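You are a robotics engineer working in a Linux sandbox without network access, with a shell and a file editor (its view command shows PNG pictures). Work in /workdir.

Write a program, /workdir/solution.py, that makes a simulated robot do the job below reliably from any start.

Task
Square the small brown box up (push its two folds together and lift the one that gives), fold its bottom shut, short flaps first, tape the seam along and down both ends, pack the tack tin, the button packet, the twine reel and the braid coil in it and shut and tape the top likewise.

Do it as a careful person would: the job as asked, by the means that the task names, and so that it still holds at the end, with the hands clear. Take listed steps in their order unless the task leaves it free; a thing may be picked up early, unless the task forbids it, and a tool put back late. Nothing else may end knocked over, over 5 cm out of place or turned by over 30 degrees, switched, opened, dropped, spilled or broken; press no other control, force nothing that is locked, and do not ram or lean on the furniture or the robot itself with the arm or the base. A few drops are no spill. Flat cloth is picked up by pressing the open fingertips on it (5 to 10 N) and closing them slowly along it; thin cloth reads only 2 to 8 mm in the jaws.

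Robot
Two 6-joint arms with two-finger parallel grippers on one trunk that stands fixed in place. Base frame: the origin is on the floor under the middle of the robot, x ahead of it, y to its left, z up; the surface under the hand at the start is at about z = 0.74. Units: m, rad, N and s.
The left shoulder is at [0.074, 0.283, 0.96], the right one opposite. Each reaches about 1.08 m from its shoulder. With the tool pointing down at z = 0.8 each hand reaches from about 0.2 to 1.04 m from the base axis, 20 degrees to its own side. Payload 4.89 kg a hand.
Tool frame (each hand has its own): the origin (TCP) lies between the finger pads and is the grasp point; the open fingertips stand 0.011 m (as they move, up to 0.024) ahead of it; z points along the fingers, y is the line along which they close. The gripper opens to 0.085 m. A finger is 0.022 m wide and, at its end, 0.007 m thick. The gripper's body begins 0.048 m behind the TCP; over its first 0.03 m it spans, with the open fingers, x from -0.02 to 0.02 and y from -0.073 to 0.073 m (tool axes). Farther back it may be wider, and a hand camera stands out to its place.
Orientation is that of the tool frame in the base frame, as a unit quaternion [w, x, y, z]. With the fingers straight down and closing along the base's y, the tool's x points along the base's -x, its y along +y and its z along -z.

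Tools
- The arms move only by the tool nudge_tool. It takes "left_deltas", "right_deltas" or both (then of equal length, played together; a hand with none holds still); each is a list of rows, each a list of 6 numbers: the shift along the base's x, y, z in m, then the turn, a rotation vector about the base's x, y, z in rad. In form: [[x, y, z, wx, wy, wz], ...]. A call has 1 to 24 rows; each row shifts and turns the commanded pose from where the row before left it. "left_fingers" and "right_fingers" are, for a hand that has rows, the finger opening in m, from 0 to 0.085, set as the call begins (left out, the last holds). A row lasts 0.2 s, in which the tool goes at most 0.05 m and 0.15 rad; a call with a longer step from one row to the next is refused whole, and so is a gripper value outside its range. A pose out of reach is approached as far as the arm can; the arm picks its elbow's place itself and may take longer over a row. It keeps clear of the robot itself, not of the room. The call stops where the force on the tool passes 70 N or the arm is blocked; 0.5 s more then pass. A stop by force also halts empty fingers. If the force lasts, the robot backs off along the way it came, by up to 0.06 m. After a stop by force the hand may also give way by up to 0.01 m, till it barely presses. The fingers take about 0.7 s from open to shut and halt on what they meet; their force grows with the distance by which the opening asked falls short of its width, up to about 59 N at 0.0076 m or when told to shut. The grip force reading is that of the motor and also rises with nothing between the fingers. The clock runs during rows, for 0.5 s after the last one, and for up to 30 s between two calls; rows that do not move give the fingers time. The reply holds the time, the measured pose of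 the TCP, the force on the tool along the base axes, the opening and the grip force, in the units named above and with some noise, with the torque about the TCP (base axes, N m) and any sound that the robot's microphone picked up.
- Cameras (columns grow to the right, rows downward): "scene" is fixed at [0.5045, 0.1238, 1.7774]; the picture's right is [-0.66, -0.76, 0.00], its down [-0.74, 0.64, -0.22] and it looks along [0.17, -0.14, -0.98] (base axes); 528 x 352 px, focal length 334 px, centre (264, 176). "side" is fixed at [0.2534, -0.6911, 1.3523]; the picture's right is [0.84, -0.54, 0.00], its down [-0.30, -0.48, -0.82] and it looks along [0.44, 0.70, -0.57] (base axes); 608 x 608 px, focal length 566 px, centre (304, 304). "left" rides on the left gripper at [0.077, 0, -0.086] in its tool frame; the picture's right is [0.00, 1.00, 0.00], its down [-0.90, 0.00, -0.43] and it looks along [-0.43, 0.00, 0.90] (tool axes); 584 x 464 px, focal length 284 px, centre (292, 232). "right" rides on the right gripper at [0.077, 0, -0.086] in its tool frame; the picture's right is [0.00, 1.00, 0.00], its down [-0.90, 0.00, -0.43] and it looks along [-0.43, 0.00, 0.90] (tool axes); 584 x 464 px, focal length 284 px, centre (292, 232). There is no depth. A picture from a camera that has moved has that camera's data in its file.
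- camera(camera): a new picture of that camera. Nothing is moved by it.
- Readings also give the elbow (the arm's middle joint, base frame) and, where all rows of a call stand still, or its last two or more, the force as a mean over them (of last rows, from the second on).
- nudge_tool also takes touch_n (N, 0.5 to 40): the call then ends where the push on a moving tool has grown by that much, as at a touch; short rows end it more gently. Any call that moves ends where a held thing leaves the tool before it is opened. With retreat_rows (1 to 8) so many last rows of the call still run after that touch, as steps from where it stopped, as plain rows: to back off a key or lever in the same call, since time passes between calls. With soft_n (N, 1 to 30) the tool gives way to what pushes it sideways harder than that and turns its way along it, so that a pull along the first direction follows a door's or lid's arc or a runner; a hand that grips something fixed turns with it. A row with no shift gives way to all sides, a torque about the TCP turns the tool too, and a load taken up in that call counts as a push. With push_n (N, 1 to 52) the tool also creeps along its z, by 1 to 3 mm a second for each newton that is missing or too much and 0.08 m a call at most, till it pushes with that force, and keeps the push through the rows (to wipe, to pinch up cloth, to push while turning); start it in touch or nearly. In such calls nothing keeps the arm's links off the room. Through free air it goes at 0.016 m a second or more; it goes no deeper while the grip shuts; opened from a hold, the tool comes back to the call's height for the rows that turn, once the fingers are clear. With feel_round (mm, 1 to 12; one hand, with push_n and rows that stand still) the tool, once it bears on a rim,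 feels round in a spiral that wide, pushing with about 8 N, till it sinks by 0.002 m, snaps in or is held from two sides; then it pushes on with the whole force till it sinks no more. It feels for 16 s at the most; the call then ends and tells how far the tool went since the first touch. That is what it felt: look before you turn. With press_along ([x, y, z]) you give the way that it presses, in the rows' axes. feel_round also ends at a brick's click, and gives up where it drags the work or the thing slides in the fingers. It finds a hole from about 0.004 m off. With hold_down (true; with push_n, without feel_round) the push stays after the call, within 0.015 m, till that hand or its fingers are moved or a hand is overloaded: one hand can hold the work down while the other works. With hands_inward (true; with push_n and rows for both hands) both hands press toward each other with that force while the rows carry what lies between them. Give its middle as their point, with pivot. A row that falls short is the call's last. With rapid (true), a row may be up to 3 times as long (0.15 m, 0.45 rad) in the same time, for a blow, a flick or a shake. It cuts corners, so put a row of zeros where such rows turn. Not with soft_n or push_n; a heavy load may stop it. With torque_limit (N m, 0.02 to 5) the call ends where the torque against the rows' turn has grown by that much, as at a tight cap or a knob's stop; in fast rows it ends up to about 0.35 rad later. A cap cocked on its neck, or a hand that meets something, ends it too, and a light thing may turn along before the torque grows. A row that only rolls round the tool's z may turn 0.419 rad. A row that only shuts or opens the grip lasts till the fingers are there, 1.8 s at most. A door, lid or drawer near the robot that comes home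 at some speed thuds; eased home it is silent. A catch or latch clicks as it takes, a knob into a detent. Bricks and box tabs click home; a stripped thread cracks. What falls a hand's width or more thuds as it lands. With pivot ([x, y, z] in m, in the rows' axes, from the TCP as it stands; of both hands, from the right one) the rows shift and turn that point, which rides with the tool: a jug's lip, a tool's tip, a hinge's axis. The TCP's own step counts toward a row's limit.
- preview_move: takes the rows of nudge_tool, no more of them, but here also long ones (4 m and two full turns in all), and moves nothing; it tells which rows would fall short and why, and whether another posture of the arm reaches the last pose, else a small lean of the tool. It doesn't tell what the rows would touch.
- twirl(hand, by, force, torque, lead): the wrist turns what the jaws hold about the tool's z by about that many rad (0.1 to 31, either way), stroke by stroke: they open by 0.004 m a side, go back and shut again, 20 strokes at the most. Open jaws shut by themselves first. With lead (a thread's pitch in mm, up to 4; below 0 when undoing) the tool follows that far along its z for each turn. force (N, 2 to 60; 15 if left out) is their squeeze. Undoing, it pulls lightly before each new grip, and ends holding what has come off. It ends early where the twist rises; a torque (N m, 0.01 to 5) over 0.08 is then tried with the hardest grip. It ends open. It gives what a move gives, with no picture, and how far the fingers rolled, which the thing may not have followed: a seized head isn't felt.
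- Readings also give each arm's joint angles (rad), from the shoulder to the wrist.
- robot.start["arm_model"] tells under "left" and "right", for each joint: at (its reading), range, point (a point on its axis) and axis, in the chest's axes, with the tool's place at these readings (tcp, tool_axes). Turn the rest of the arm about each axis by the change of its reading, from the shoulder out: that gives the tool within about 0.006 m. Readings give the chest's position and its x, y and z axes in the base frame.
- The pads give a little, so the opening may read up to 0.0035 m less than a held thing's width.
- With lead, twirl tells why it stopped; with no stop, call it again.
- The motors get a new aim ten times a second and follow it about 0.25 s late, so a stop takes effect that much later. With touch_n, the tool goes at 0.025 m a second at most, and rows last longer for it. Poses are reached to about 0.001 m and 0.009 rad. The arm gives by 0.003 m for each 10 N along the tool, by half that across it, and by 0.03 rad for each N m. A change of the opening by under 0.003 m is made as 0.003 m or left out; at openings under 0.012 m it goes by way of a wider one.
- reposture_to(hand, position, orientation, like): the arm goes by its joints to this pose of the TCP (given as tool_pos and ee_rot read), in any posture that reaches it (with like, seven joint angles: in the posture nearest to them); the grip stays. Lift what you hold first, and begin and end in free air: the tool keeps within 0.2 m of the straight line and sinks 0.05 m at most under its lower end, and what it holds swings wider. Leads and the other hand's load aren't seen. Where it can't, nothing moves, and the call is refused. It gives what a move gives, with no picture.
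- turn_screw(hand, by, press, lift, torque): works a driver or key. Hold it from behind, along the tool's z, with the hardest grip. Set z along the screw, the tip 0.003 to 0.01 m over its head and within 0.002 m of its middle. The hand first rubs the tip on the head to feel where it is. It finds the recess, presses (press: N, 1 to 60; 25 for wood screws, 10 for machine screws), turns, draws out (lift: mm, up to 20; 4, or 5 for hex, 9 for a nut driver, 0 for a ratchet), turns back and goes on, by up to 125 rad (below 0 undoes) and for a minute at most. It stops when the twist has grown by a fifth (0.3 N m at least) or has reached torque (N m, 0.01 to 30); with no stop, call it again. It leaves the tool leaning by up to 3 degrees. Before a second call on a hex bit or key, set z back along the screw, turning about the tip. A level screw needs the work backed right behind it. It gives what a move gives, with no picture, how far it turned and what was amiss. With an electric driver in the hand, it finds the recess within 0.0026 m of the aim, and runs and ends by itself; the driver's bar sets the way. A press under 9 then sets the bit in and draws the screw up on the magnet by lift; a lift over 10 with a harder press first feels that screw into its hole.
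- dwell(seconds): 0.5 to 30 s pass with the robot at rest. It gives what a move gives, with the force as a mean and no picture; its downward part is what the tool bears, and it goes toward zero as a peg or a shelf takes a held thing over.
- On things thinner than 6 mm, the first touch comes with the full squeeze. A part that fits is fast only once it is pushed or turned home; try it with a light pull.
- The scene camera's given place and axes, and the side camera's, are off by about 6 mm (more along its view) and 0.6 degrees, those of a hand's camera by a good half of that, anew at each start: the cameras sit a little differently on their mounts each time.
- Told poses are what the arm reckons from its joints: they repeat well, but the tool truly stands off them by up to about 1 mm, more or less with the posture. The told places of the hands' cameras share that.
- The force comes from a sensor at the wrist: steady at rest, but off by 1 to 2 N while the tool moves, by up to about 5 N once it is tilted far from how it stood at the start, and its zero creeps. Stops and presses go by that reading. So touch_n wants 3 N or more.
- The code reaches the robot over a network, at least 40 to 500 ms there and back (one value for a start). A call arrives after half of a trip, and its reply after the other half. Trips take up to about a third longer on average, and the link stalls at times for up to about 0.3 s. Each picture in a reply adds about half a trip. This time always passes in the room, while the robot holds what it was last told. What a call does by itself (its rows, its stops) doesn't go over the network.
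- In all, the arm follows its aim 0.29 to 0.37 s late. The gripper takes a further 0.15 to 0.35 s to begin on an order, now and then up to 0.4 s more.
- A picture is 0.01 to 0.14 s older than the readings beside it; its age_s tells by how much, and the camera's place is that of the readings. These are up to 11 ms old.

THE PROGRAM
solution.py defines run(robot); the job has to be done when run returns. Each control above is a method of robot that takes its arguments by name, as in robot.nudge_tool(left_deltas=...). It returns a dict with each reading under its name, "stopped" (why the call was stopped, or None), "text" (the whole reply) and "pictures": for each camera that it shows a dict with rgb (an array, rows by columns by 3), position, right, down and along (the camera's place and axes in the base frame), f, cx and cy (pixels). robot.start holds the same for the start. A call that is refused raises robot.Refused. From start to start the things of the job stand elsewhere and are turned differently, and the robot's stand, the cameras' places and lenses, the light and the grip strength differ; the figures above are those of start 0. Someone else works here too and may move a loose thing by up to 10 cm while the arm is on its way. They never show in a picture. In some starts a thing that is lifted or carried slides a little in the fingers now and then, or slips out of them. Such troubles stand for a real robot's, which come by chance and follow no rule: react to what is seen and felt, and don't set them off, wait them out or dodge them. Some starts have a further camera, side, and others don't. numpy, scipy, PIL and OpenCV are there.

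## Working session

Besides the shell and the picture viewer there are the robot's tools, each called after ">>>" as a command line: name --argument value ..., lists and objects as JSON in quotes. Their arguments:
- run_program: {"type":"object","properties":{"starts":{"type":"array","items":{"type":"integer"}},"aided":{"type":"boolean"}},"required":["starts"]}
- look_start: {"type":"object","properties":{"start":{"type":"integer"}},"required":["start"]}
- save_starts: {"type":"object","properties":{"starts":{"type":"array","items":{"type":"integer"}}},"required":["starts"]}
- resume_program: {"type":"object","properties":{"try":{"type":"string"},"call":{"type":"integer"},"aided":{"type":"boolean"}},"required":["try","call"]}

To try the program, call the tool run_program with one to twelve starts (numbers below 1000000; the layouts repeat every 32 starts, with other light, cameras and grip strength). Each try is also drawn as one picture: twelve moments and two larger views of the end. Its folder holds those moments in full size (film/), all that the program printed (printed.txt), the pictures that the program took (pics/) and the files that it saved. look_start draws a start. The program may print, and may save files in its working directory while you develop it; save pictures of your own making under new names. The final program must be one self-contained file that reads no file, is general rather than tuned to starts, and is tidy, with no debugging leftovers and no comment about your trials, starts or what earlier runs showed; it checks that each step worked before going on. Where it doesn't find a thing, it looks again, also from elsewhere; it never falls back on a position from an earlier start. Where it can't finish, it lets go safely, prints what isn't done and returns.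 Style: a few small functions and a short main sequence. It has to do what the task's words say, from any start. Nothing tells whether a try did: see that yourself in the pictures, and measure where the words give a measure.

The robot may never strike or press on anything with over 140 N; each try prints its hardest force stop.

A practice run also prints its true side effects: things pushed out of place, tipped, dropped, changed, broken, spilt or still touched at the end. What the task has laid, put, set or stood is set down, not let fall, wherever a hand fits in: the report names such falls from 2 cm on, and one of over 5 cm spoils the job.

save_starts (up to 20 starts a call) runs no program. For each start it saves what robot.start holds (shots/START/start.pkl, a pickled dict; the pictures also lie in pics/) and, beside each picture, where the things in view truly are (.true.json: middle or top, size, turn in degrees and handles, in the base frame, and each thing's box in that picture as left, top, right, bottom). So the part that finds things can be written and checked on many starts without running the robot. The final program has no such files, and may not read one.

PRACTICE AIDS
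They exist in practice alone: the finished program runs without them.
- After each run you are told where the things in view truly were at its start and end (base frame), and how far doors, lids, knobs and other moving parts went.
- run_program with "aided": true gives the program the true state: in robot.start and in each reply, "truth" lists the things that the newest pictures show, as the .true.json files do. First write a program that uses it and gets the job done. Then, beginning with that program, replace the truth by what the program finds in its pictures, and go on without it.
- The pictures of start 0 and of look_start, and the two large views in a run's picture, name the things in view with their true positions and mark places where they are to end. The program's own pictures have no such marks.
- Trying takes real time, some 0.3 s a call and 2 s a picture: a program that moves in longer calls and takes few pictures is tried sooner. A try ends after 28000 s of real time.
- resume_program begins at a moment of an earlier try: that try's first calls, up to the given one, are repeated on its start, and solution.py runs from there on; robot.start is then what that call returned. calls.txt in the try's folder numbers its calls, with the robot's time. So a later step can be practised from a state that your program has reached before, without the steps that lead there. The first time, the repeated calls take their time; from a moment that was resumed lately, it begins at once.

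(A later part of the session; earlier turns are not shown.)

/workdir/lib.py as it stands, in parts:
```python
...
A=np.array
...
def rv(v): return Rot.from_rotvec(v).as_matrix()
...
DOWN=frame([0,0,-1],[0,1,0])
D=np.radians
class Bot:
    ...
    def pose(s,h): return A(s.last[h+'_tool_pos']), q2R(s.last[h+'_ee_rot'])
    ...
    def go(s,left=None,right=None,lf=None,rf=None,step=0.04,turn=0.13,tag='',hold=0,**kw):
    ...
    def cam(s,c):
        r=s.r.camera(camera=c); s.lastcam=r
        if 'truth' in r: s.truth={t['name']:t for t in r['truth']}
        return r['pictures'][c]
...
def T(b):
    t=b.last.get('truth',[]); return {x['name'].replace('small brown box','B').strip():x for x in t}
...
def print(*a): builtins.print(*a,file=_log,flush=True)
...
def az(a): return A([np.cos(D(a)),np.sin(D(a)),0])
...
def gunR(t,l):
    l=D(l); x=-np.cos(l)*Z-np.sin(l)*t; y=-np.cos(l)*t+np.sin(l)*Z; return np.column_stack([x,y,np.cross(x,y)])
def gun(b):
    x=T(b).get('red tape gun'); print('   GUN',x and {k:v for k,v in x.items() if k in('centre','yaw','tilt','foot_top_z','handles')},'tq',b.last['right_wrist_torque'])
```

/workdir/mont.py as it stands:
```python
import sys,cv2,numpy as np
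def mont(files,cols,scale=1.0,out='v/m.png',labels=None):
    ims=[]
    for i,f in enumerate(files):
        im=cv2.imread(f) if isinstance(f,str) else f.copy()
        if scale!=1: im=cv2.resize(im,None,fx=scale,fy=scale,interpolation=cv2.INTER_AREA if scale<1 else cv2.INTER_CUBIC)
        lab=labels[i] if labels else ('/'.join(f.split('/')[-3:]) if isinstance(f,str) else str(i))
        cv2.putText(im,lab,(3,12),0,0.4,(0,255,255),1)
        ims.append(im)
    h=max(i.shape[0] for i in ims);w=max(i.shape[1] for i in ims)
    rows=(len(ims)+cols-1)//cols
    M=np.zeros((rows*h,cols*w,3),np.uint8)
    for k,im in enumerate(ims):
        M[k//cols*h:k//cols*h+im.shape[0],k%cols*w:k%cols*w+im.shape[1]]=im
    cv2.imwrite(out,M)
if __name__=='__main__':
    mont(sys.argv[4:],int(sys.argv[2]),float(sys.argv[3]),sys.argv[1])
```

View /workdir/v/a.png

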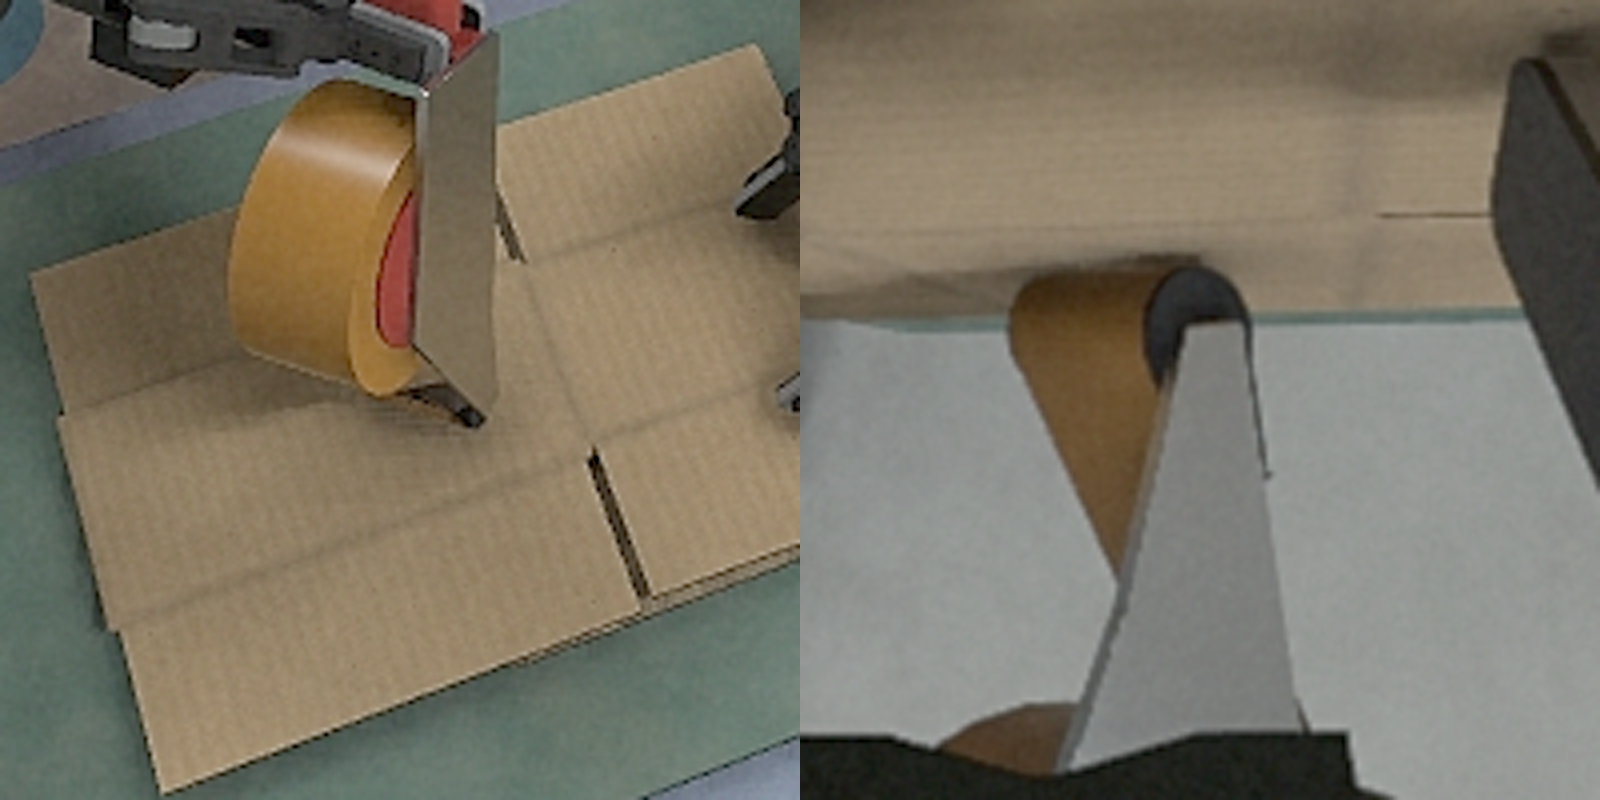

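View /workdir/v/b.png

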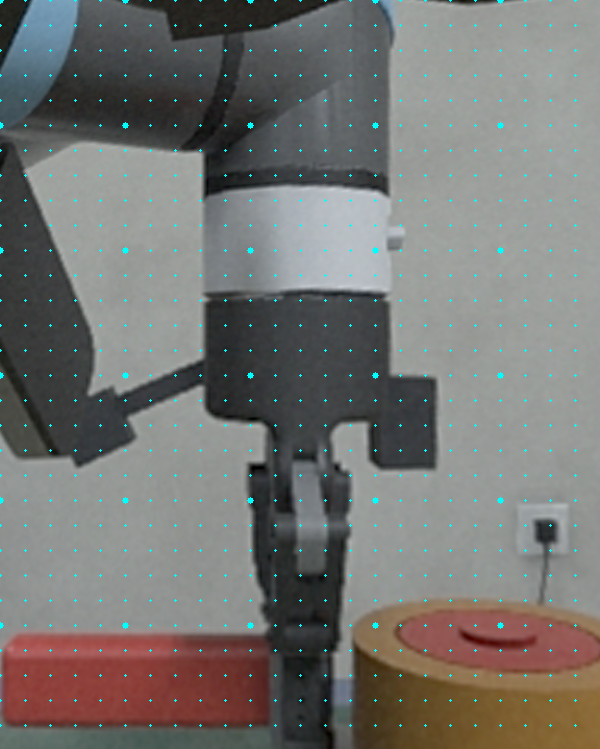

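```bash
cd /workdir; ls; cat lib.py; cat solution.py; ls runs
```

```text
__pycache__
geo.py
lib.py
mont.py
pics
runs
shots
solution.py
start0
v
import numpy as np, json, cv2, os
from scipy.spatial.transform import Rotation as Rot
np.set_printoptions(precision=4,suppress=True,linewidth=200)
A=np.array
def unit(v): v=A(v,float); return v/np.linalg.norm(v)
def q2R(q): return Rot.from_quat([q[1],q[2],q[3],q[0]]).as_matrix()
def R2q(R): q=Rot.from_matrix(R).as_quat(); return [q[3],q[0],q[1],q[2]]
def rv(v): return Rot.from_rotvec(v).as_matrix()
def rz(a): return rv([0,0,a])
def frame(z,y):
    z=unit(z); y=A(y,float); y=unit(y-z*(y@z)); return np.column_stack([np.cross(y,z),y,z])
DOWN=frame([0,0,-1],[0,1,0])
D=np.radians
class Bot:
    def __init__(s,robot):
        s.r=robot; s.last=robot.start; s.cmd={}; s.sync()
    def pose(s,h): return A(s.last[h+'_tool_pos']), q2R(s.last[h+'_ee_rot'])
    def sync(s,hs=('left','right')):
        for h in hs: s.cmd[h]=s.pose(h)
    def F(s,h): return A(s.last[h+'_contact_force'])
    def rows(s,paths,step=0.04,turn=0.13):
        cur=dict(s.cmd); out={h:[] for h in paths}
        n=max(len(p) for p in paths.values())
        for i in range(n):
            d={}
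            for h,p in paths.items():
                P,R=p[min(i,len(p)-1)]
                P=cur[h][0] if P is None else A(P,float); R=cur[h][1] if R is None else R
                d[h]=(P-cur[h][0],Rot.from_matrix(R@cur[h][1].T).as_rotvec()); cur[h]=(P,R)
            k=max(1,*[int(np.ceil(max(np.linalg.norm(a)/step,np.linalg.norm(b)/turn))) for a,b in d.values()])
            for h,(a,b) in d.items(): out[h]+=[list(map(float,np.r_[a,b]/k))]*k
        return out,cur
    def go(s,left=None,right=None,lf=None,rf=None,step=0.04,turn=0.13,tag='',hold=0,**kw):
        paths={h:(p if isinstance(p,list) else [p]) for h,p in(('left',left),('right',right)) if p is not None}
        if lf is not None: paths.setdefault('left',[(None,None)])
        if rf is not None: paths.setdefault('right',[(None,None)])
        rows,end=s.rows(paths,step,turn)
        for h in rows: rows[h]+=[[0.]*6]*hold
        n=len(next(iter(rows.values())))
        for i in range(0,n,24):
            a={h+'_deltas':r[i:i+24] for h,r in rows.items()}
            if i==0:
                if lf is not None: a['left_fingers']=lf
                if rf is not None: a['right_fingers']=rf
            s.last=s.r.nudge_tool(**a,**kw)
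            if s.last['stopped']:
                s.sync(list(paths)); break
        else: s.cmd=end
        s.log(tag,paths)
        return s.last['stopped']
    def log(s,tag,hs=('left','right')):
        t='t=%.1f %s'%(s.last['time_s'],tag)
        for h in hs:
            P,R=s.pose(h); e=Rot.from_matrix(R@s.cmd[h][1].T).magnitude()
            t+=' | %s p=%s err=%s/%.3f F=%s w=%.4f g=%.0f'%(h[0],P,np.round((P-s.cmd[h][0])*1000,1),e,s.F(h),s.last[h+'_grip_width'],s.last[h+'_grip_force'])
        if s.last['stopped']: t+=' STOP: '+str(s.last['stopped'])
        print(t)
    def cam(s,c):
        r=s.r.camera(camera=c); s.lastcam=r
        if 'truth' in r: s.truth={t['name']:t for t in r['truth']}
        return r['pictures'][c]
def look_from(campos,target,y):
    """tool pose that puts the hand camera at campos looking at target, picture's right about y"""
    al=unit(A(target)-A(campos)); y=unit(A(y,float)-al*(al@A(y,float))); dn=np.cross(al,y)
    Ct=np.column_stack([[0,1,0],[-0.9015,0,-0.4328],[-0.4328,0,0.9015]])
    R=np.column_stack([y,dn,al])@Ct.T
    return A(campos)-R@A([0.077,0,-0.086]),R
def T(b):
    t=b.last.get('truth',[]); return {x['name'].replace('small brown box','B').strip():x for x in t}
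def summ(b,tag=''):
    t=T(b); s=''
    for n,x in t.items():
        if 'now' in x: s+=' %s=%.1f'%(''.join(w[0] if w not in('bottom','back') else {'bottom':'b','back':'k'}[w] for w in n.split()[1:3]),x['now'])
    x=t.get('B'); 
    if x: s+=' | B %s yaw %s tilt %s'%(x['centre'],x['yaw'],x['tilt'])
    x=t.get('B inside')
    if x: s+=' | in %s %s'%(x.get('top'),x.get('yaw'))
    print('   TR',tag,s)
import builtins
_log=open('log.txt','w')
def print(*a): builtins.print(*a,file=_log,flush=True)
Z=A([0,0,1.])
def az(a): return A([np.cos(D(a)),np.sin(D(a)),0])
def aim(a,p,roll=0):
    """tool pointing to azimuth a, pitched p down, camera on top (roll 0), fingers closing level"""
    z=az(a)*np.cos(D(p))-Z*np.sin(D(p)); R=frame(z,-az(a+90)); return R@rz(D(roll))
def gunR(t,l):
    l=D(l); x=-np.cos(l)*Z-np.sin(l)*t; y=-np.cos(l)*t+np.sin(l)*Z; return np.column_stack([x,y,np.cross(x,y)])
def gun(b):
    x=T(b).get('red tape gun'); print('   GUN',x and {k:v for k,v in x.items() if k in('centre','yaw','tilt','foot_top_z','handles')},'tq',b.last['right_wrist_torque'])
import sys,os
sys.path.insert(0,'/workdir')
from lib import *
def run(robot):
    b=Bot(robot)
    gp=A([-0.178,0.033,0.003]); gR=DOWN
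    def hand(p,R): return (p+R@gp,R@gR)
    t=az(45+90); s=A([0.78,-0.38,0.759+0.012])
    RL=aim(-100,50,180)
    b.go(left=(A([0.74,-0.15,0.86]),RL),lf=0.085)
    b.go(right=(b.pose('right')[0]+[0,0,0.1],None),step=0.02)
    b.go(right=[hand(s+[0,0,0.08],gunR(t,30))],hold=3,step=0.02,turn=0.08); print(b.last['right_wrist_torque'],b.last['right_joint angles'],b.last['left_joint angles'])
    b.go(left=(A([0.74,-0.15,0.76]),RL),touch_n=15,step=0.005)
    b.go(left=(b.pose('left')[0]-[0,0,0.006],RL),hold=2); gun(b)
    b.cam('left')
    b.go(right=hand(s+[0,0,-0.01],gunR(t,30)),touch_n=4,step=0.005); print(b.last['text'])
    p,R=b.pose('right'); Rg=R@gR.T; s=p-Rg@gp; print('roller',s)
    s=s-[0,0,0.003]
    b.go(right=hand(s,gunR(t,30)),hold=2); gun(b); b.cam('left')
    for d in (0.01,0.03,0.06,0.10):
        b.go(right=hand(s+d*t,gunR(t,30)),step=0.005,hold=2); gun(b)
    b.cam('left'); b.cam('side'); print(b.last['text']); print([x['name'] for x in b.last['truth'] if 'box' not in x['name']])
003_start4
004_start5
005_start5
006_start5
007_start5
008_start5
009_start5
010_start5
011_start5
```

View /workdir/start0/pics/000_side.png

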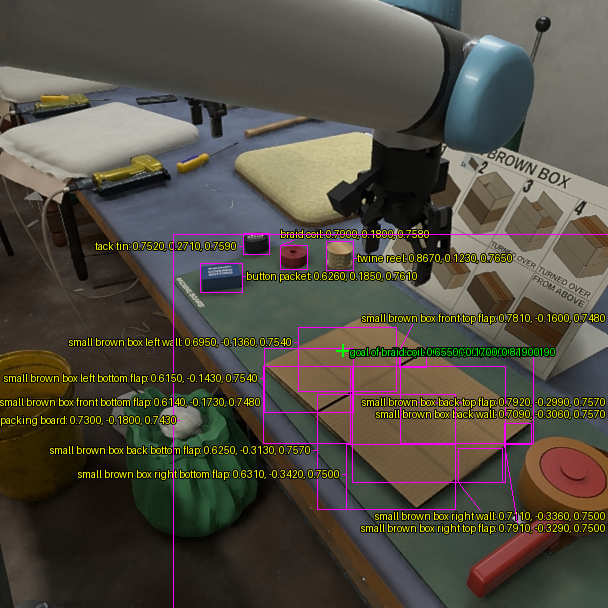

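```bash
cd /workdir; ls runs/011_start5 runs/011_start5/pics v; cat runs/011_start5/log.txt | cut -c1-400; cat runs/010_start5/calls.txt | cut -c1-200
```

```text
runs/011_start5:
calls.txt
film
film.png
log.txt
pics
printed.txt
solution.py

runs/011_start5/pics:
017_left.json
017_left.png
026_left.json
026_left.png
030_left.json
030_left.png
037_left.json
037_left.png
038_side.json
038_side.png

v:
a.png
b.png
t=25.6  | l p=[ 0.7398 -0.1499  0.8601] err=[-0.2  0.1  0.1]/0.006 F=[ 1.2 -1.1 -0.9] w=0.0852 g=0
t=27.4  | r p=[ 0.6931 -0.6217  0.997 ] err=[0.8 0.3 0.1]/0.000 F=[-0.3  0.7 -4.7] w=0.0220 g=47
t=35.3  | r p=[ 0.7363 -0.3409  1.0236] err=[ 1.1 -1.5  1.9]/0.007 F=[-2.   1.3 -6.4] w=0.0220 g=46
[0.47, -0.07, -0.27] [-0.445, 0.784, 0.0, 1.829, 4.196, 0.335, 2.627] [0.368, 0.988, 0.0, 1.018, 2.166, 0.887, -1.319]
t=40.4  | l p=[ 0.7407 -0.1498  0.7697] err=[0. 0. 0.]/0.000 F=[ 0.2 -1.   1.1] w=0.0852 g=0 STOP: stopped in row 20 (left hand): the force on the tool changed by as much as was asked; the commanded pose now lies on the row's line, as far along as the tool got
t=41.7  | l p=[ 0.7407 -0.15    0.7692] err=[ 0.  -0.2  5.5]/0.006 F=[ 1.3 -2.7 12.1] w=0.0856 g=0
   GUN {'centre': [0.764, -0.36, 0.999], 'yaw': -34.0, 'tilt': 94, 'foot_top_z': [0.834, 1.165], 'handles': [[0.715, -0.323, 1.072]]} tq [0.5, -0.09, -0.2]
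t=46.2  | r p=[ 0.7356 -0.3408  0.9427] err=[0. 0. 0.]/0.000 F=[-1.8  1.2 -4.4] w=0.0220 g=47 STOP: stopped in row 18 (right hand): the force on the tool changed by as much as was asked; the commanded pose now lies on the row's line, as far along as the tool got
time_s: 46.2
left_tool_pos: [0.7407, -0.1498, 0.7696]
left_ee_rot: [0.22, 0.721, 0.604, -0.259]
left_contact_force: [0.5, -1.1, 1.7]
left_wrist_torque: [-0.04, 0.15, -0.09]
left_grip_width: 0.0852
left_grip_force: 0.5
left_joint angles: [0.37, 1.107, 0.0, 1.03, 2.3, 0.894, -1.319]
left_elbow: [0.4122, 0.276, 1.1499]
right_tool_pos: [0.7356, -0.3408, 0.9427]
right_ee_rot: [-0.092, 0.558, 0.432, 0.703]
right_contact_force: [-1.8, 1.2, -4.4]
right_wrist_torque: [0.37, -0.16, -0.26]
right_grip_width: 0.022
right_grip_force: 46.9
right_joint angles: [-0.445, 0.96, 0.0, 1.792, 4.334, 0.335, 2.625]
right_elbow: [0.3771, -0.5628, 1.204]
right joints allow a turn about the tool's z of: [0.349, -5.585]
chest position: [-0.0001, -0.0001, 0.9599]
chest axes: [[1.0, 0.0, 0.0], [0.0, 1.0, 0.0], [0.0, 0.0, 1.0]]
stopped in row 18 (right hand): the force on the tool changed by as much as was asked; the commanded pose now lies on the row's line, as far along as the tool got
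roller [ 0.7818 -0.3813  0.7724]
t=47.6  | r p=[ 0.7376 -0.3403  0.9415] err=[0.7 0.4 1.5]/0.013 F=[-1.8  0.6  0.3] w=0.0220 g=47
   GUN {'centre': [0.766, -0.36, 0.918], 'yaw': -35.0, 'tilt': 94, 'foot_top_z': [0.752, 1.083], 'handles': [[0.716, -0.322, 0.989]]} tq [0.16, -0.36, -0.21]
t=49.5  | r p=[ 0.73   -0.333   0.9411] err=[0.2 0.6 1.1]/0.020 F=[-0.8 -0.3  0. ] w=0.0220 g=47
   GUN {'centre': [0.759, -0.353, 0.918], 'yaw': -35.0, 'tilt': 94, 'foot_top_z': [0.752, 1.083], 'handles': [[0.708, -0.315, 0.989]]} tq [0.1, -0.54, -0.12]
t=51.5  | r p=[ 0.7164 -0.3197  0.9413] err=[ 0.7 -0.2  1.3]/0.018 F=[-0.5  0.2  1.6] w=0.0220 g=47
   GUN {'centre': [0.745, -0.34, 0.918], 'yaw': -35.0, 'tilt': 94, 'foot_top_z': [0.752, 1.083], 'handles': [[0.695, -0.302, 0.989]]} tq [0.0, -0.61, -0.15]
t=54.1  | r p=[ 0.6954 -0.2984  0.9418] err=[ 0.9 -0.1  1.8]/0.016 F=[-1.1  0.5  1.7] w=0.0220 g=46
   GUN {'centre': [0.724, -0.318, 0.918], 'yaw': -35.0, 'tilt': 94, 'foot_top_z': [0.753, 1.083], 'handles': [[0.673, -0.28, 0.989]]} tq [-0.03, -0.51, -0.25]
t=57.0  | r p=[ 0.6676 -0.2707  0.9417] err=[ 1.4 -0.7  1.7]/0.017 F=[-0.6  0.6  1.2] w=0.0220 g=47
   GUN {'centre': [0.696, -0.291, 0.918], 'yaw': -35.0, 'tilt': 94, 'foot_top_z': [0.753, 1.083], 'handles': [[0.646, -0.252, 0.989]]} tq [0.02, -0.56, -0.2]
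time_s: 57.0
left_tool_pos: [0.7407, -0.1497, 0.7697]
left_ee_rot: [0.22, 0.721, 0.604, -0.259]
left_contact_force: [1.2, -0.3, 0.6]
left_mean force: [0.98, -0.48, 0.71]
left_wrist_torque: [-0.06, 0.17, -0.11]
left_grip_width: 0.0852
left_grip_force: 0.5
left_joint angles: [0.37, 1.107, 0.0, 1.03, 2.3, 0.894, -1.319]
left_elbow: [0.4122, 0.276, 1.1499]
right_tool_pos: [0.6676, -0.2707, 0.9417]
right_ee_rot: [-0.087, 0.557, 0.436, 0.702]
right_contact_force: [-0.6, 0.6, 1.2]
right_mean force: [-0.78, 0.62, 1.35]
right_wrist_torque: [0.02, -0.56, -0.2]
right_grip_width: 0.022
right_grip_force: 46.6
right_joint angles: [-0.361, 0.901, 0.0, 2.026, 4.499, 0.421, 2.604]
right_elbow: [0.374, -0.5312, 1.2242]
right joints allow a turn about the tool's z of: [0.349, -5.585]
chest position: [-0.0002, -0.0001, 0.9599]
chest axes: [[1.0, 0.0, 0.0001], [0.0, 1.0, 0.0], [-0.0001, 0.0, 1.0]]
['tack tin', 'button packet', 'twine reel', 'braid coil', 'red tape gun', 'packing board']
1 5.2 s nudge_tool
2 7.6 s nudge_tool
3 9.3 s nudge_tool
4 11.1 s nudge_tool
5 13.1 s nudge_tool
6 13.2 s camera
7 15.6 s nudge_tool
8 17.9 s nudge_tool
9 18.1 s camera
10 20.7 s nudge_tool
11 23.4 s nudge_tool
12 23.6 s camera
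13 34.2 s dwell
14 34.3 s camera
```

```bash
cd /workdir; python3 mont.py v/a.png 2 1.3 runs/011_start5/pics/017_left.png runs/011_start5/pics/026_left.png runs/011_start5/pics/030_left.png runs/011_start5/pics/037_left.png; ls runs/*/pics | head -100
```

```text
runs/003_start4/pics:
000_left.json
000_left.png
000_right.json
000_right.png
000_scene.json
000_scene.png
000_side.json
000_side.png

runs/004_start5/pics:
000_left.json
000_left.png
000_right.json
000_right.png
000_scene.json
000_scene.png
000_side.json
000_side.png
002_right.json
002_right.png
004_right.json
004_right.png
007_right.json
007_right.png
009_right.json
009_right.png
013_right.json
013_right.png
017_right.json
017_right.png

runs/005_start5/pics:
000_left.json
000_left.png
000_right.json
000_right.png
000_scene.json
000_scene.png
000_side.json
000_side.png
007_side.json
007_side.png
008_left.json
008_left.png
009_right.json
009_right.png
010_scene.json
010_scene.png
023_side.json
023_side.png

runs/006_start5/pics:
033_side.json
033_side.png
041_side.json
041_side.png

runs/007_start5/pics:
000_left.json
000_left.png
000_right.json
000_right.png
000_scene.json
000_scene.png
000_side.json
000_side.png

runs/008_start5/pics:
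032_side.json
032_side.png
041_side.json
041_side.png

runs/009_start5/pics:
000_left.json
000_left.png
000_right.json
000_right.png
000_scene.json
000_scene.png
000_side.json
000_side.png
010_left.json
010_left.png
011_right.json
011_right.png
015_left.json
015_left.png
021_left.json
021_left.png
022_side.json
022_side.png

runs/010_start5/pics:
000_left.json
000_left.png
000_right.json
000_right.png
000_scene.json
```

View /workdir/v/a.png

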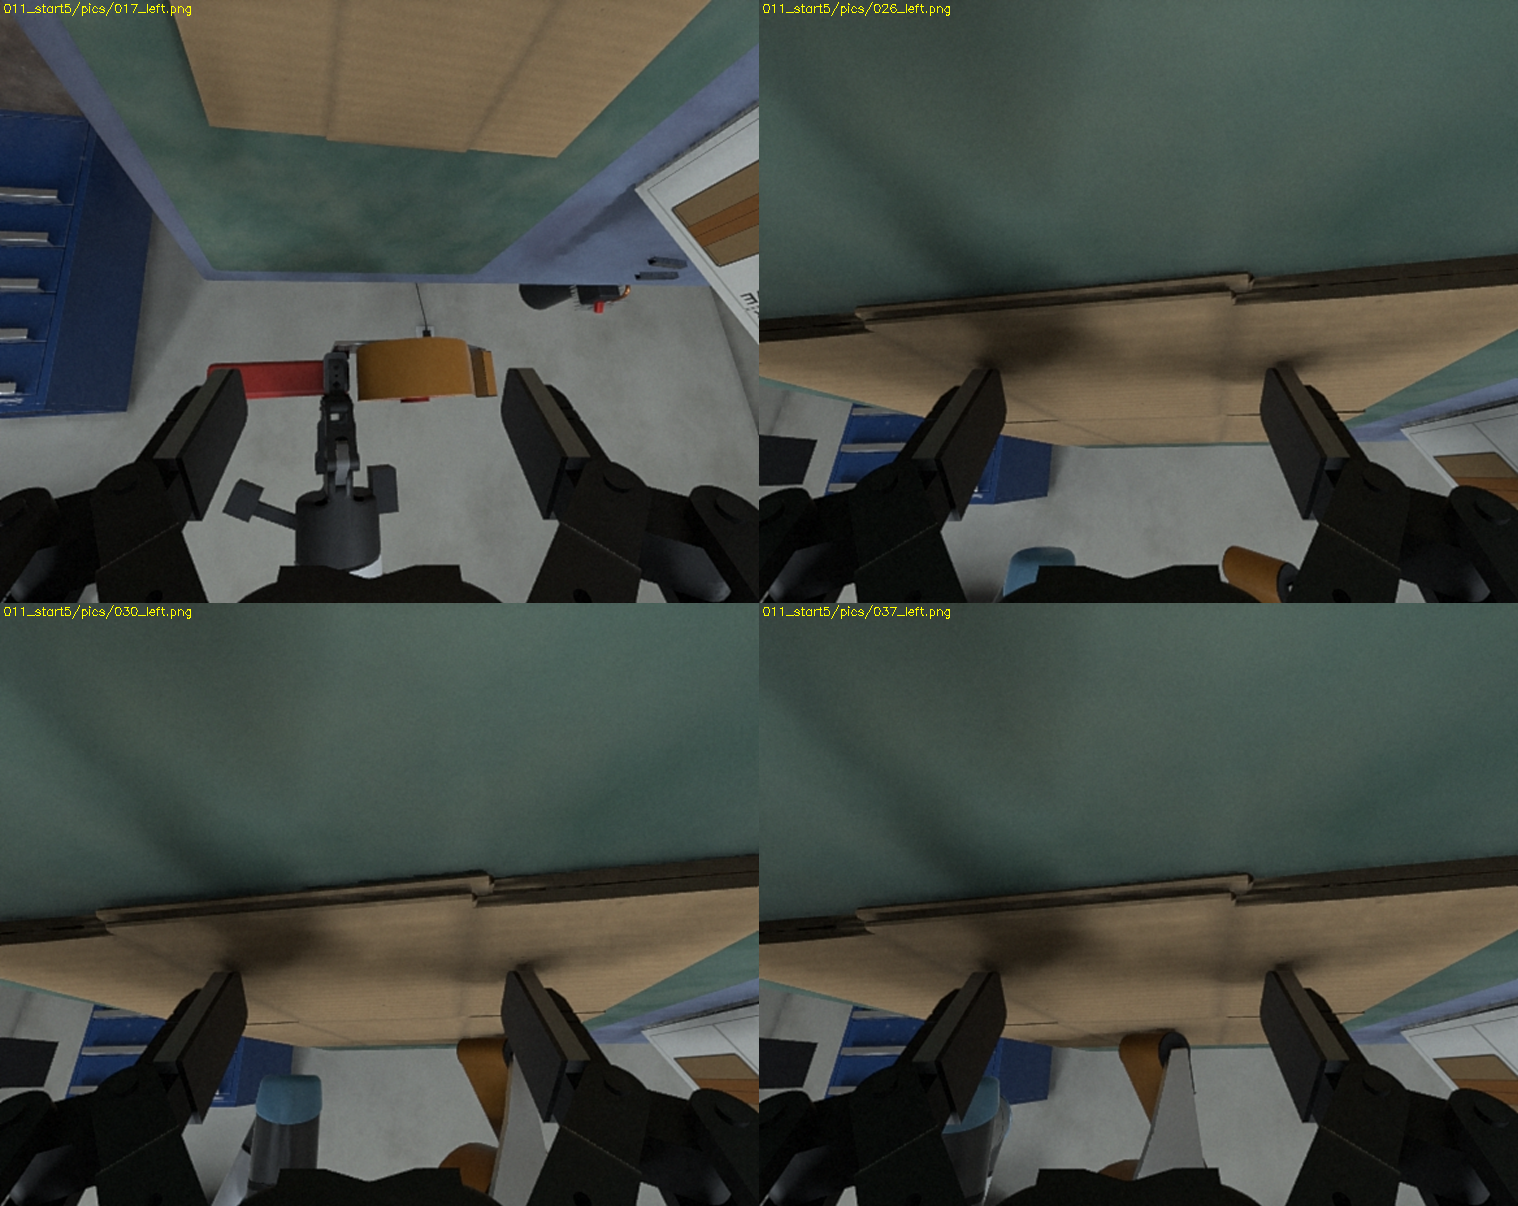

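```bash
cd /workdir; tail -5 runs/011_start5/calls.txt; cat > solution.py <<'EOF'
import sys,os
sys.path.insert(0,'/workdir')
from lib import *
def run(robot):
    b=Bot(robot)
    gp=A([-0.178,0.033,0.003]); gR=DOWN
    def hand(p,R): return (p+R@gp,R@gR)
    t=az(45+90); ax=az(45)
    p,R=b.pose('right'); Rg=R@gR.T; s=p-Rg@gp; print('roller',s); gun(b)
    s0=A([0.79,-0.40,0.772])
    b.go(right=hand(s+[0,0,0.02],gunR(t,30)),step=0.01)
    b.go(left=(b.pose('left')[0]-[0,0,0.004],None),hold=2)
    for k,(lean,sk,dz) in enumerate(((30,4,0.010),(0,4,0.010),(-25,4,0.008))):
        Rg=rv(t*D(sk))@gunR(t,lean)
        b.go(right=hand(s0+[0,0,0.02],Rg),step=0.02,turn=0.08,hold=2); gun(b)
        b.go(right=hand(s0+[0,0,-0.01],Rg),touch_n=4,step=0.005)
        p,R=b.pose('right'); s=p-R@gR.T@gp; print('roller',s)
        s=s-[0,0,dz]
        b.go(right=hand(s,Rg),hold=5); gun(b)
        for d in (0.03,0.08):
            b.go(right=hand(s+d*t,Rg),step=0.005,hold=2); gun(b)
        b.cam('left'); b.cam('side')
        b.go(right=hand(s+d*t+[0,0,0.02],Rg),step=0.005,hold=2); gun(b)
        b.cam('left')
EOF
```

```text
24 51.5 s nudge_tool
25 54.1 s nudge_tool
26 57.0 s nudge_tool
27 57.1 s camera
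28 57.3 s camera
```

>>> resume_program --try "runs/011_start5" --call 38 --aided true

```text
refused: call: 1 to 28 in that try
```

>>> resume_program --try "runs/011_start5" --call 28 --aided true

```text
start 5: the program ran to its end; ended at 104 s after 29 calls; force stops 0; side effects: trim carton left is still touched; trim carton left top is still touched; trim gun is still touched; picture: runs/012_start5/film.png
truly, at the start (base frame, m): small brown box middle [0.725, -0.21, 0.748], turned -90.0 degrees; tack tin middle [0.617, 0.068, 0.761], turned 115.0 degrees; small brown box inside top [0.683, -0.21, 0.819], turned -90.0 degrees; button packet middle [0.72, 0.11, 0.761], turned -90.0 degrees; twine reel middle [0.845, 0.021, 0.765], turned 82.0 degrees; braid coil middle [0.867, 0.107, 0.758], turned -62.0 degrees; small brown box back wall middle [0.725, -0.35, 0.757], turned to 178.0 degrees (shut 90.0, open 0.0); small brown box back bottom flap middle [0.641, -0.35, 0.757], turned to 0.0 degrees (shut 90.0, open 0.0); small brown box back top flap middle [0.809, -0.35, 0.757], turned to 0.0 degrees (shut 90.0, open 0.0); packing board middle [0.73, -0.28, 0.743], turned -90.0 degrees; red tape gun middle [0.728, -0.605, 0.775], turned 0.0 degrees; small brown box front bottom flap middle [0.641, -0.21, 0.748], turned to 0.0 degrees (shut 90.0, open 0.0); small brown box left wall middle [0.725, -0.18, 0.754], turned to 2.0 degrees (shut 90.0, open 0.0); small brown box left bottom flap middle [0.645, -0.18, 0.754], turned to 0.0 degrees (shut 90.0, open 0.0); small brown box front top flap middle [0.809, -0.21, 0.748], turned to 0.0 degrees (shut 90.0, open 0.0); small brown box left top flap middle [0.805, -0.18, 0.754], turned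 to 0.0 degrees (shut 90.0, open 0.0)
truly, at the end (base frame, m): small brown box middle [0.725, -0.209, 0.748], turned -90.0 degrees; tack tin middle [0.617, 0.068, 0.761], turned 115.0 degrees; small brown box inside top [0.683, -0.209, 0.819], turned -90.0 degrees; button packet middle [0.72, 0.11, 0.761], turned -90.0 degrees; twine reel middle [0.845, 0.021, 0.765], turned 82.0 degrees; braid coil middle [0.867, 0.107, 0.758], turned -62.0 degrees; small brown box left wall middle [0.725, -0.179, 0.754], turned to 2.0 degrees (shut 90.0, open 0.0); red tape gun middle [0.787, -0.41, 0.895], turned 169.0 degrees; small brown box left top flap middle [0.805, -0.18, 0.754], turned to 0.4 degrees (shut 90.0, open 0.0); small brown box front top flap middle [0.809, -0.21, 0.748], turned to 0.0 degrees (shut 90.0, open 0.0); small brown box left bottom flap middle [0.645, -0.179, 0.754], turned to 0.0 degrees (shut 90.0, open 0.0); small brown box front bottom flap middle [0.641, -0.209, 0.748], turned to 0.0 degrees (shut 90.0, open 0.0); packing board middle [0.73, -0.28, 0.743], turned -90.0 degrees; small brown box back top flap middle [0.808, -0.35, 0.756], turned to 0.4 degrees (shut 90.0, open 0.0); small brown box back wall middle [0.724, -0.349, 0.757], turned to 178.0 degrees (shut 90.0, open 0.0); small brown box back bottom flap middle [0.641, -0.349, 0.757], turned to 0.0 degrees (shut 90.0, open 0.0)
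truly, parts that move: small brown box back wall turns from 90 (shut) to 0 (open) degrees: 178 at the start, 178 to 178 on the way, 178 at the end; small brown box back bottom flap turns from 90 (shut) to 0 (open) degrees: 0 at the start, 0 to 0 on the way, 0 at the end; small brown box back top flap turns from 90 (shut) to 0 (open) degrees: 0 at the start, 0 to 0.5 on the way, 0.4 at the end; small brown box front bottom flap turns from 90 (shut) to 0 (open) degrees: 0 at the start, 0 to 0 on the way, 0 at the end; small brown box left wall turns from 90 (shut) to 0 (open) degrees: 2 at the start, 2 to 2 on the way, 2 at the end; small brown box left bottom flap turns from 90 (shut) to 0 (open) degrees: 0 at the start, 0 to 0 on the way, 0 at the end; small brown box front top flap turns from 90 (shut) to 0 (open) degrees: 0 at the start, 0 to 0.1 on the way, 0 at the end; small brown box left top flap turns from 90 (shut) to 0 (open) degrees: 0 at the start, 0 to 0.4 on the way, 0.4 at the end
```

```bash
cd /workdir; cut -c1-220 runs/012_start5/log.txt; python3 mont.py v/a.png 3 1 runs/012_start5/pics/*.png
```

```text
roller [ 0.714  -0.3131  0.7701]
   GUN {'centre': [0.693, -0.293, 0.918], 'yaw': -45.0, 'tilt': 90, 'foot_top_z': [0.754, 1.081], 'handles': [[0.649, -0.248, 0.989]]} tq [0.01, -0.59, -0.18]
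t=58.7  | r p=[ 0.6687 -0.2725  0.9588] err=[-0.5  0.  -2. ]/0.021 F=[-1.7  1.9 -6.8] w=0.0220 g=46
t=60.1  | l p=[ 0.7403 -0.1497  0.7696] err=[ 0.  -0.1  3.6]/0.003 F=[-1.5 -0.4  9. ] w=0.0856 g=1
t=62.5  | r p=[ 0.7529 -0.3512  0.9608] err=[-0.7 -0.2 -1.6]/0.019 F=[-1.6  1.5 -7. ] w=0.0220 g=47
   GUN {'centre': [0.776, -0.374, 0.937], 'yaw': -52.0, 'tilt': 86, 'foot_top_z': [0.771, 1.103], 'handles': [[0.738, -0.327, 1.01]]} tq [0.52, -0.16, -0.25]
t=64.4  | r p=[ 0.753  -0.3506  0.9422] err=[0. 0. 0.]/0.000 F=[-1.7  0.9 -5.4] w=0.0220 g=47 STOP: stopped in row 6 (right hand): the force on the tool changed by as much as was asked; the commanded pose now lies on the
roller [ 0.7873 -0.3978  0.7708]
t=66.3  | r p=[ 0.7501 -0.3489  0.9366] err=[-0.8 -0.1  5.4]/0.031 F=[-2.7  1.9 10.7] w=0.0220 g=46
   GUN {'centre': [0.775, -0.372, 0.915], 'yaw': -51.0, 'tilt': 86, 'foot_top_z': [0.75, 1.08], 'handles': [[0.733, -0.323, 0.985]]} tq [-0.11, -0.74, -0.21]
t=68.7  | r p=[ 0.7304 -0.3285  0.9356] err=[ 0.8 -0.9  4.4]/0.046 F=[ 0.1 -0.4  8.8] w=0.0220 g=47
   GUN {'centre': [0.755, -0.352, 0.915], 'yaw': -52.0, 'tilt': 85, 'foot_top_z': [0.751, 1.079], 'handles': [[0.713, -0.302, 0.983]]} tq [-0.51, -1.05, -0.16]
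t=72.0  | r p=[ 0.695  -0.2933  0.9361] err=[ 0.7 -1.1  4.9]/0.048 F=[-0.3 -0.6  9.8] w=0.0224 g=46
   GUN {'centre': [0.72, -0.317, 0.916], 'yaw': -53.0, 'tilt': 85, 'foot_top_z': [0.752, 1.08], 'handles': [[0.677, -0.266, 0.984]]} tq [-0.57, -1.13, -0.17]
t=74.5  | r p=[ 0.695  -0.2927  0.9513] err=[ 0.7 -0.5  0.1]/0.006 F=[-1.2  1.7 -7.1] w=0.0220 g=47
   GUN {'centre': [0.719, -0.316, 0.929], 'yaw': -54.0, 'tilt': 85, 'foot_top_z': [0.763, 1.095], 'handles': [[0.679, -0.267, 1.001]]} tq [0.55, -0.19, -0.25]
t=77.7  | r p=[ 0.8205 -0.417   0.97  ] err=[ 0.5 -0.3  0.2]/0.005 F=[-2.   1.8 -6.6] w=0.0220 g=46
   GUN {'centre': [0.833, -0.43, 0.934], 'yaw': -130.0, 'tilt': 85, 'foot_top_z': [0.778, 1.09], 'handles': [[0.825, -0.412, 1.027]]} tq [0.42, -0.21, -0.32]
t=79.7  | r p=[ 0.8207 -0.417   0.9484] err=[0. 0. 0.]/0.000 F=[-1.1  0.8 -5.3] w=0.0220 g=47 STOP: stopped in row 7 (right hand): the force on the tool changed by as much as was asked; the commanded pose now lies on the
roller [ 0.7913 -0.3998  0.7706]
t=81.7  | r p=[ 0.8214 -0.4173  0.9454] err=[ 0.1 -0.8  7. ]/0.002 F=[ 1.2 -1.1 15.3] w=0.0220 g=47
   GUN {'centre': [0.833, -0.43, 0.909], 'yaw': -134.0, 'tilt': 85, 'foot_top_z': [0.754, 1.065], 'handles': [[0.827, -0.412, 1.002]]} tq [0.55, -0.09, -0.11]
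t=84.1  | r p=[ 0.8003 -0.3964  0.9459] err=[ 0.3 -1.1  7.5]/0.006 F=[-0.1 -1.7 15. ] w=0.0220 g=47
   GUN {'centre': [0.812, -0.409, 0.91], 'yaw': -139.0, 'tilt': 84, 'foot_top_z': [0.754, 1.066], 'handles': [[0.807, -0.391, 1.003]]} tq [0.47, 0.01, -0.18]
t=87.4  | r p=[ 0.7653 -0.3612  0.9437] err=[ 0.6 -1.3  5.3]/0.014 F=[-0.2 -0.2 11.6] w=0.0220 g=47
   GUN {'centre': [0.774, -0.376, 0.91], 'yaw': -140.0, 'tilt': 79, 'foot_top_z': [0.753, 1.067], 'handles': [[0.776, -0.351, 1.002]]} tq [0.57, 0.07, -0.19]
t=89.9  | r p=[ 0.7658 -0.3603  0.9578] err=[ 1.1 -0.4 -0.6]/0.006 F=[-1.1  1.2 -7.5] w=0.0220 g=47
   GUN {'centre': [0.775, -0.375, 0.924], 'yaw': -138.0, 'tilt': 79, 'foot_top_z': [0.767, 1.081], 'handles': [[0.776, -0.351, 1.016]]} tq [0.52, -0.33, -0.18]
t=92.3  | r p=[ 0.843  -0.4449  0.9435] err=[-26.5  24.3   4.3]/0.131 F=[-1.7  1.5 -6.7] w=0.0220 g=46
   GUN {'centre': [0.843, -0.453, 0.906], 'yaw': 171.0, 'tilt': 77, 'foot_top_z': [0.739, 1.074], 'handles': [[0.867, -0.446, 0.998]]} tq [0.38, -0.31, -0.26]
t=94.3  | r p=[ 0.8432 -0.4449  0.9244] err=[0. 0. 0.]/0.000 F=[-1.5  0.4 -6. ] w=0.0220 g=46 STOP: stopped in row 7 (right hand): the force on the tool changed by as much as was asked; the commanded pose now lies on the
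roller [ 0.7704 -0.3936  0.7668]
t=95.2  | r p=[ 0.8459 -0.4589  0.9144] err=[-3.9  3.9  8.4]/0.059 F=[-0.9  1.7  2.1] w=0.0220 g=47
   GUN {'centre': [0.843, -0.464, 0.877], 'yaw': 166.0, 'tilt': 77, 'foot_top_z': [0.709, 1.045], 'handles': [[0.874, -0.464, 0.967]]} tq [0.86, 0.36, -0.3]
t=97.6  | r p=[ 0.8251 -0.4382  0.9146] err=[-3.5  3.4  8.6]/0.070 F=[-0.9  0.2  2.9] w=0.0220 g=47
   GUN {'centre': [0.822, -0.444, 0.877], 'yaw': 167.0, 'tilt': 77, 'foot_top_z': [0.71, 1.045], 'handles': [[0.854, -0.442, 0.967]]} tq [1.0, 0.33, -0.25]
t=101.0  | r p=[ 0.7888 -0.4037  0.9146] err=[-4.5  2.5  8.6]/0.078 F=[-0.3  0.4  5.4] w=0.0220 g=47
   GUN {'centre': [0.786, -0.41, 0.878], 'yaw': 168.0, 'tilt': 76, 'foot_top_z': [0.71, 1.045], 'handles': [[0.818, -0.407, 0.967]]} tq [0.74, 0.62, -0.19]
t=103.6  | r p=[ 0.7894 -0.4035  0.9323] err=[-3.9  2.7  6.3]/0.085 F=[-1.8  0.7 -6.9] w=0.0220 g=47
   GUN {'centre': [0.787, -0.41, 0.895], 'yaw': 169.0, 'tilt': 76, 'foot_top_z': [0.727, 1.063], 'handles': [[0.817, -0.407, 0.985]]} tq [0.41, -0.35, -0.21]
```

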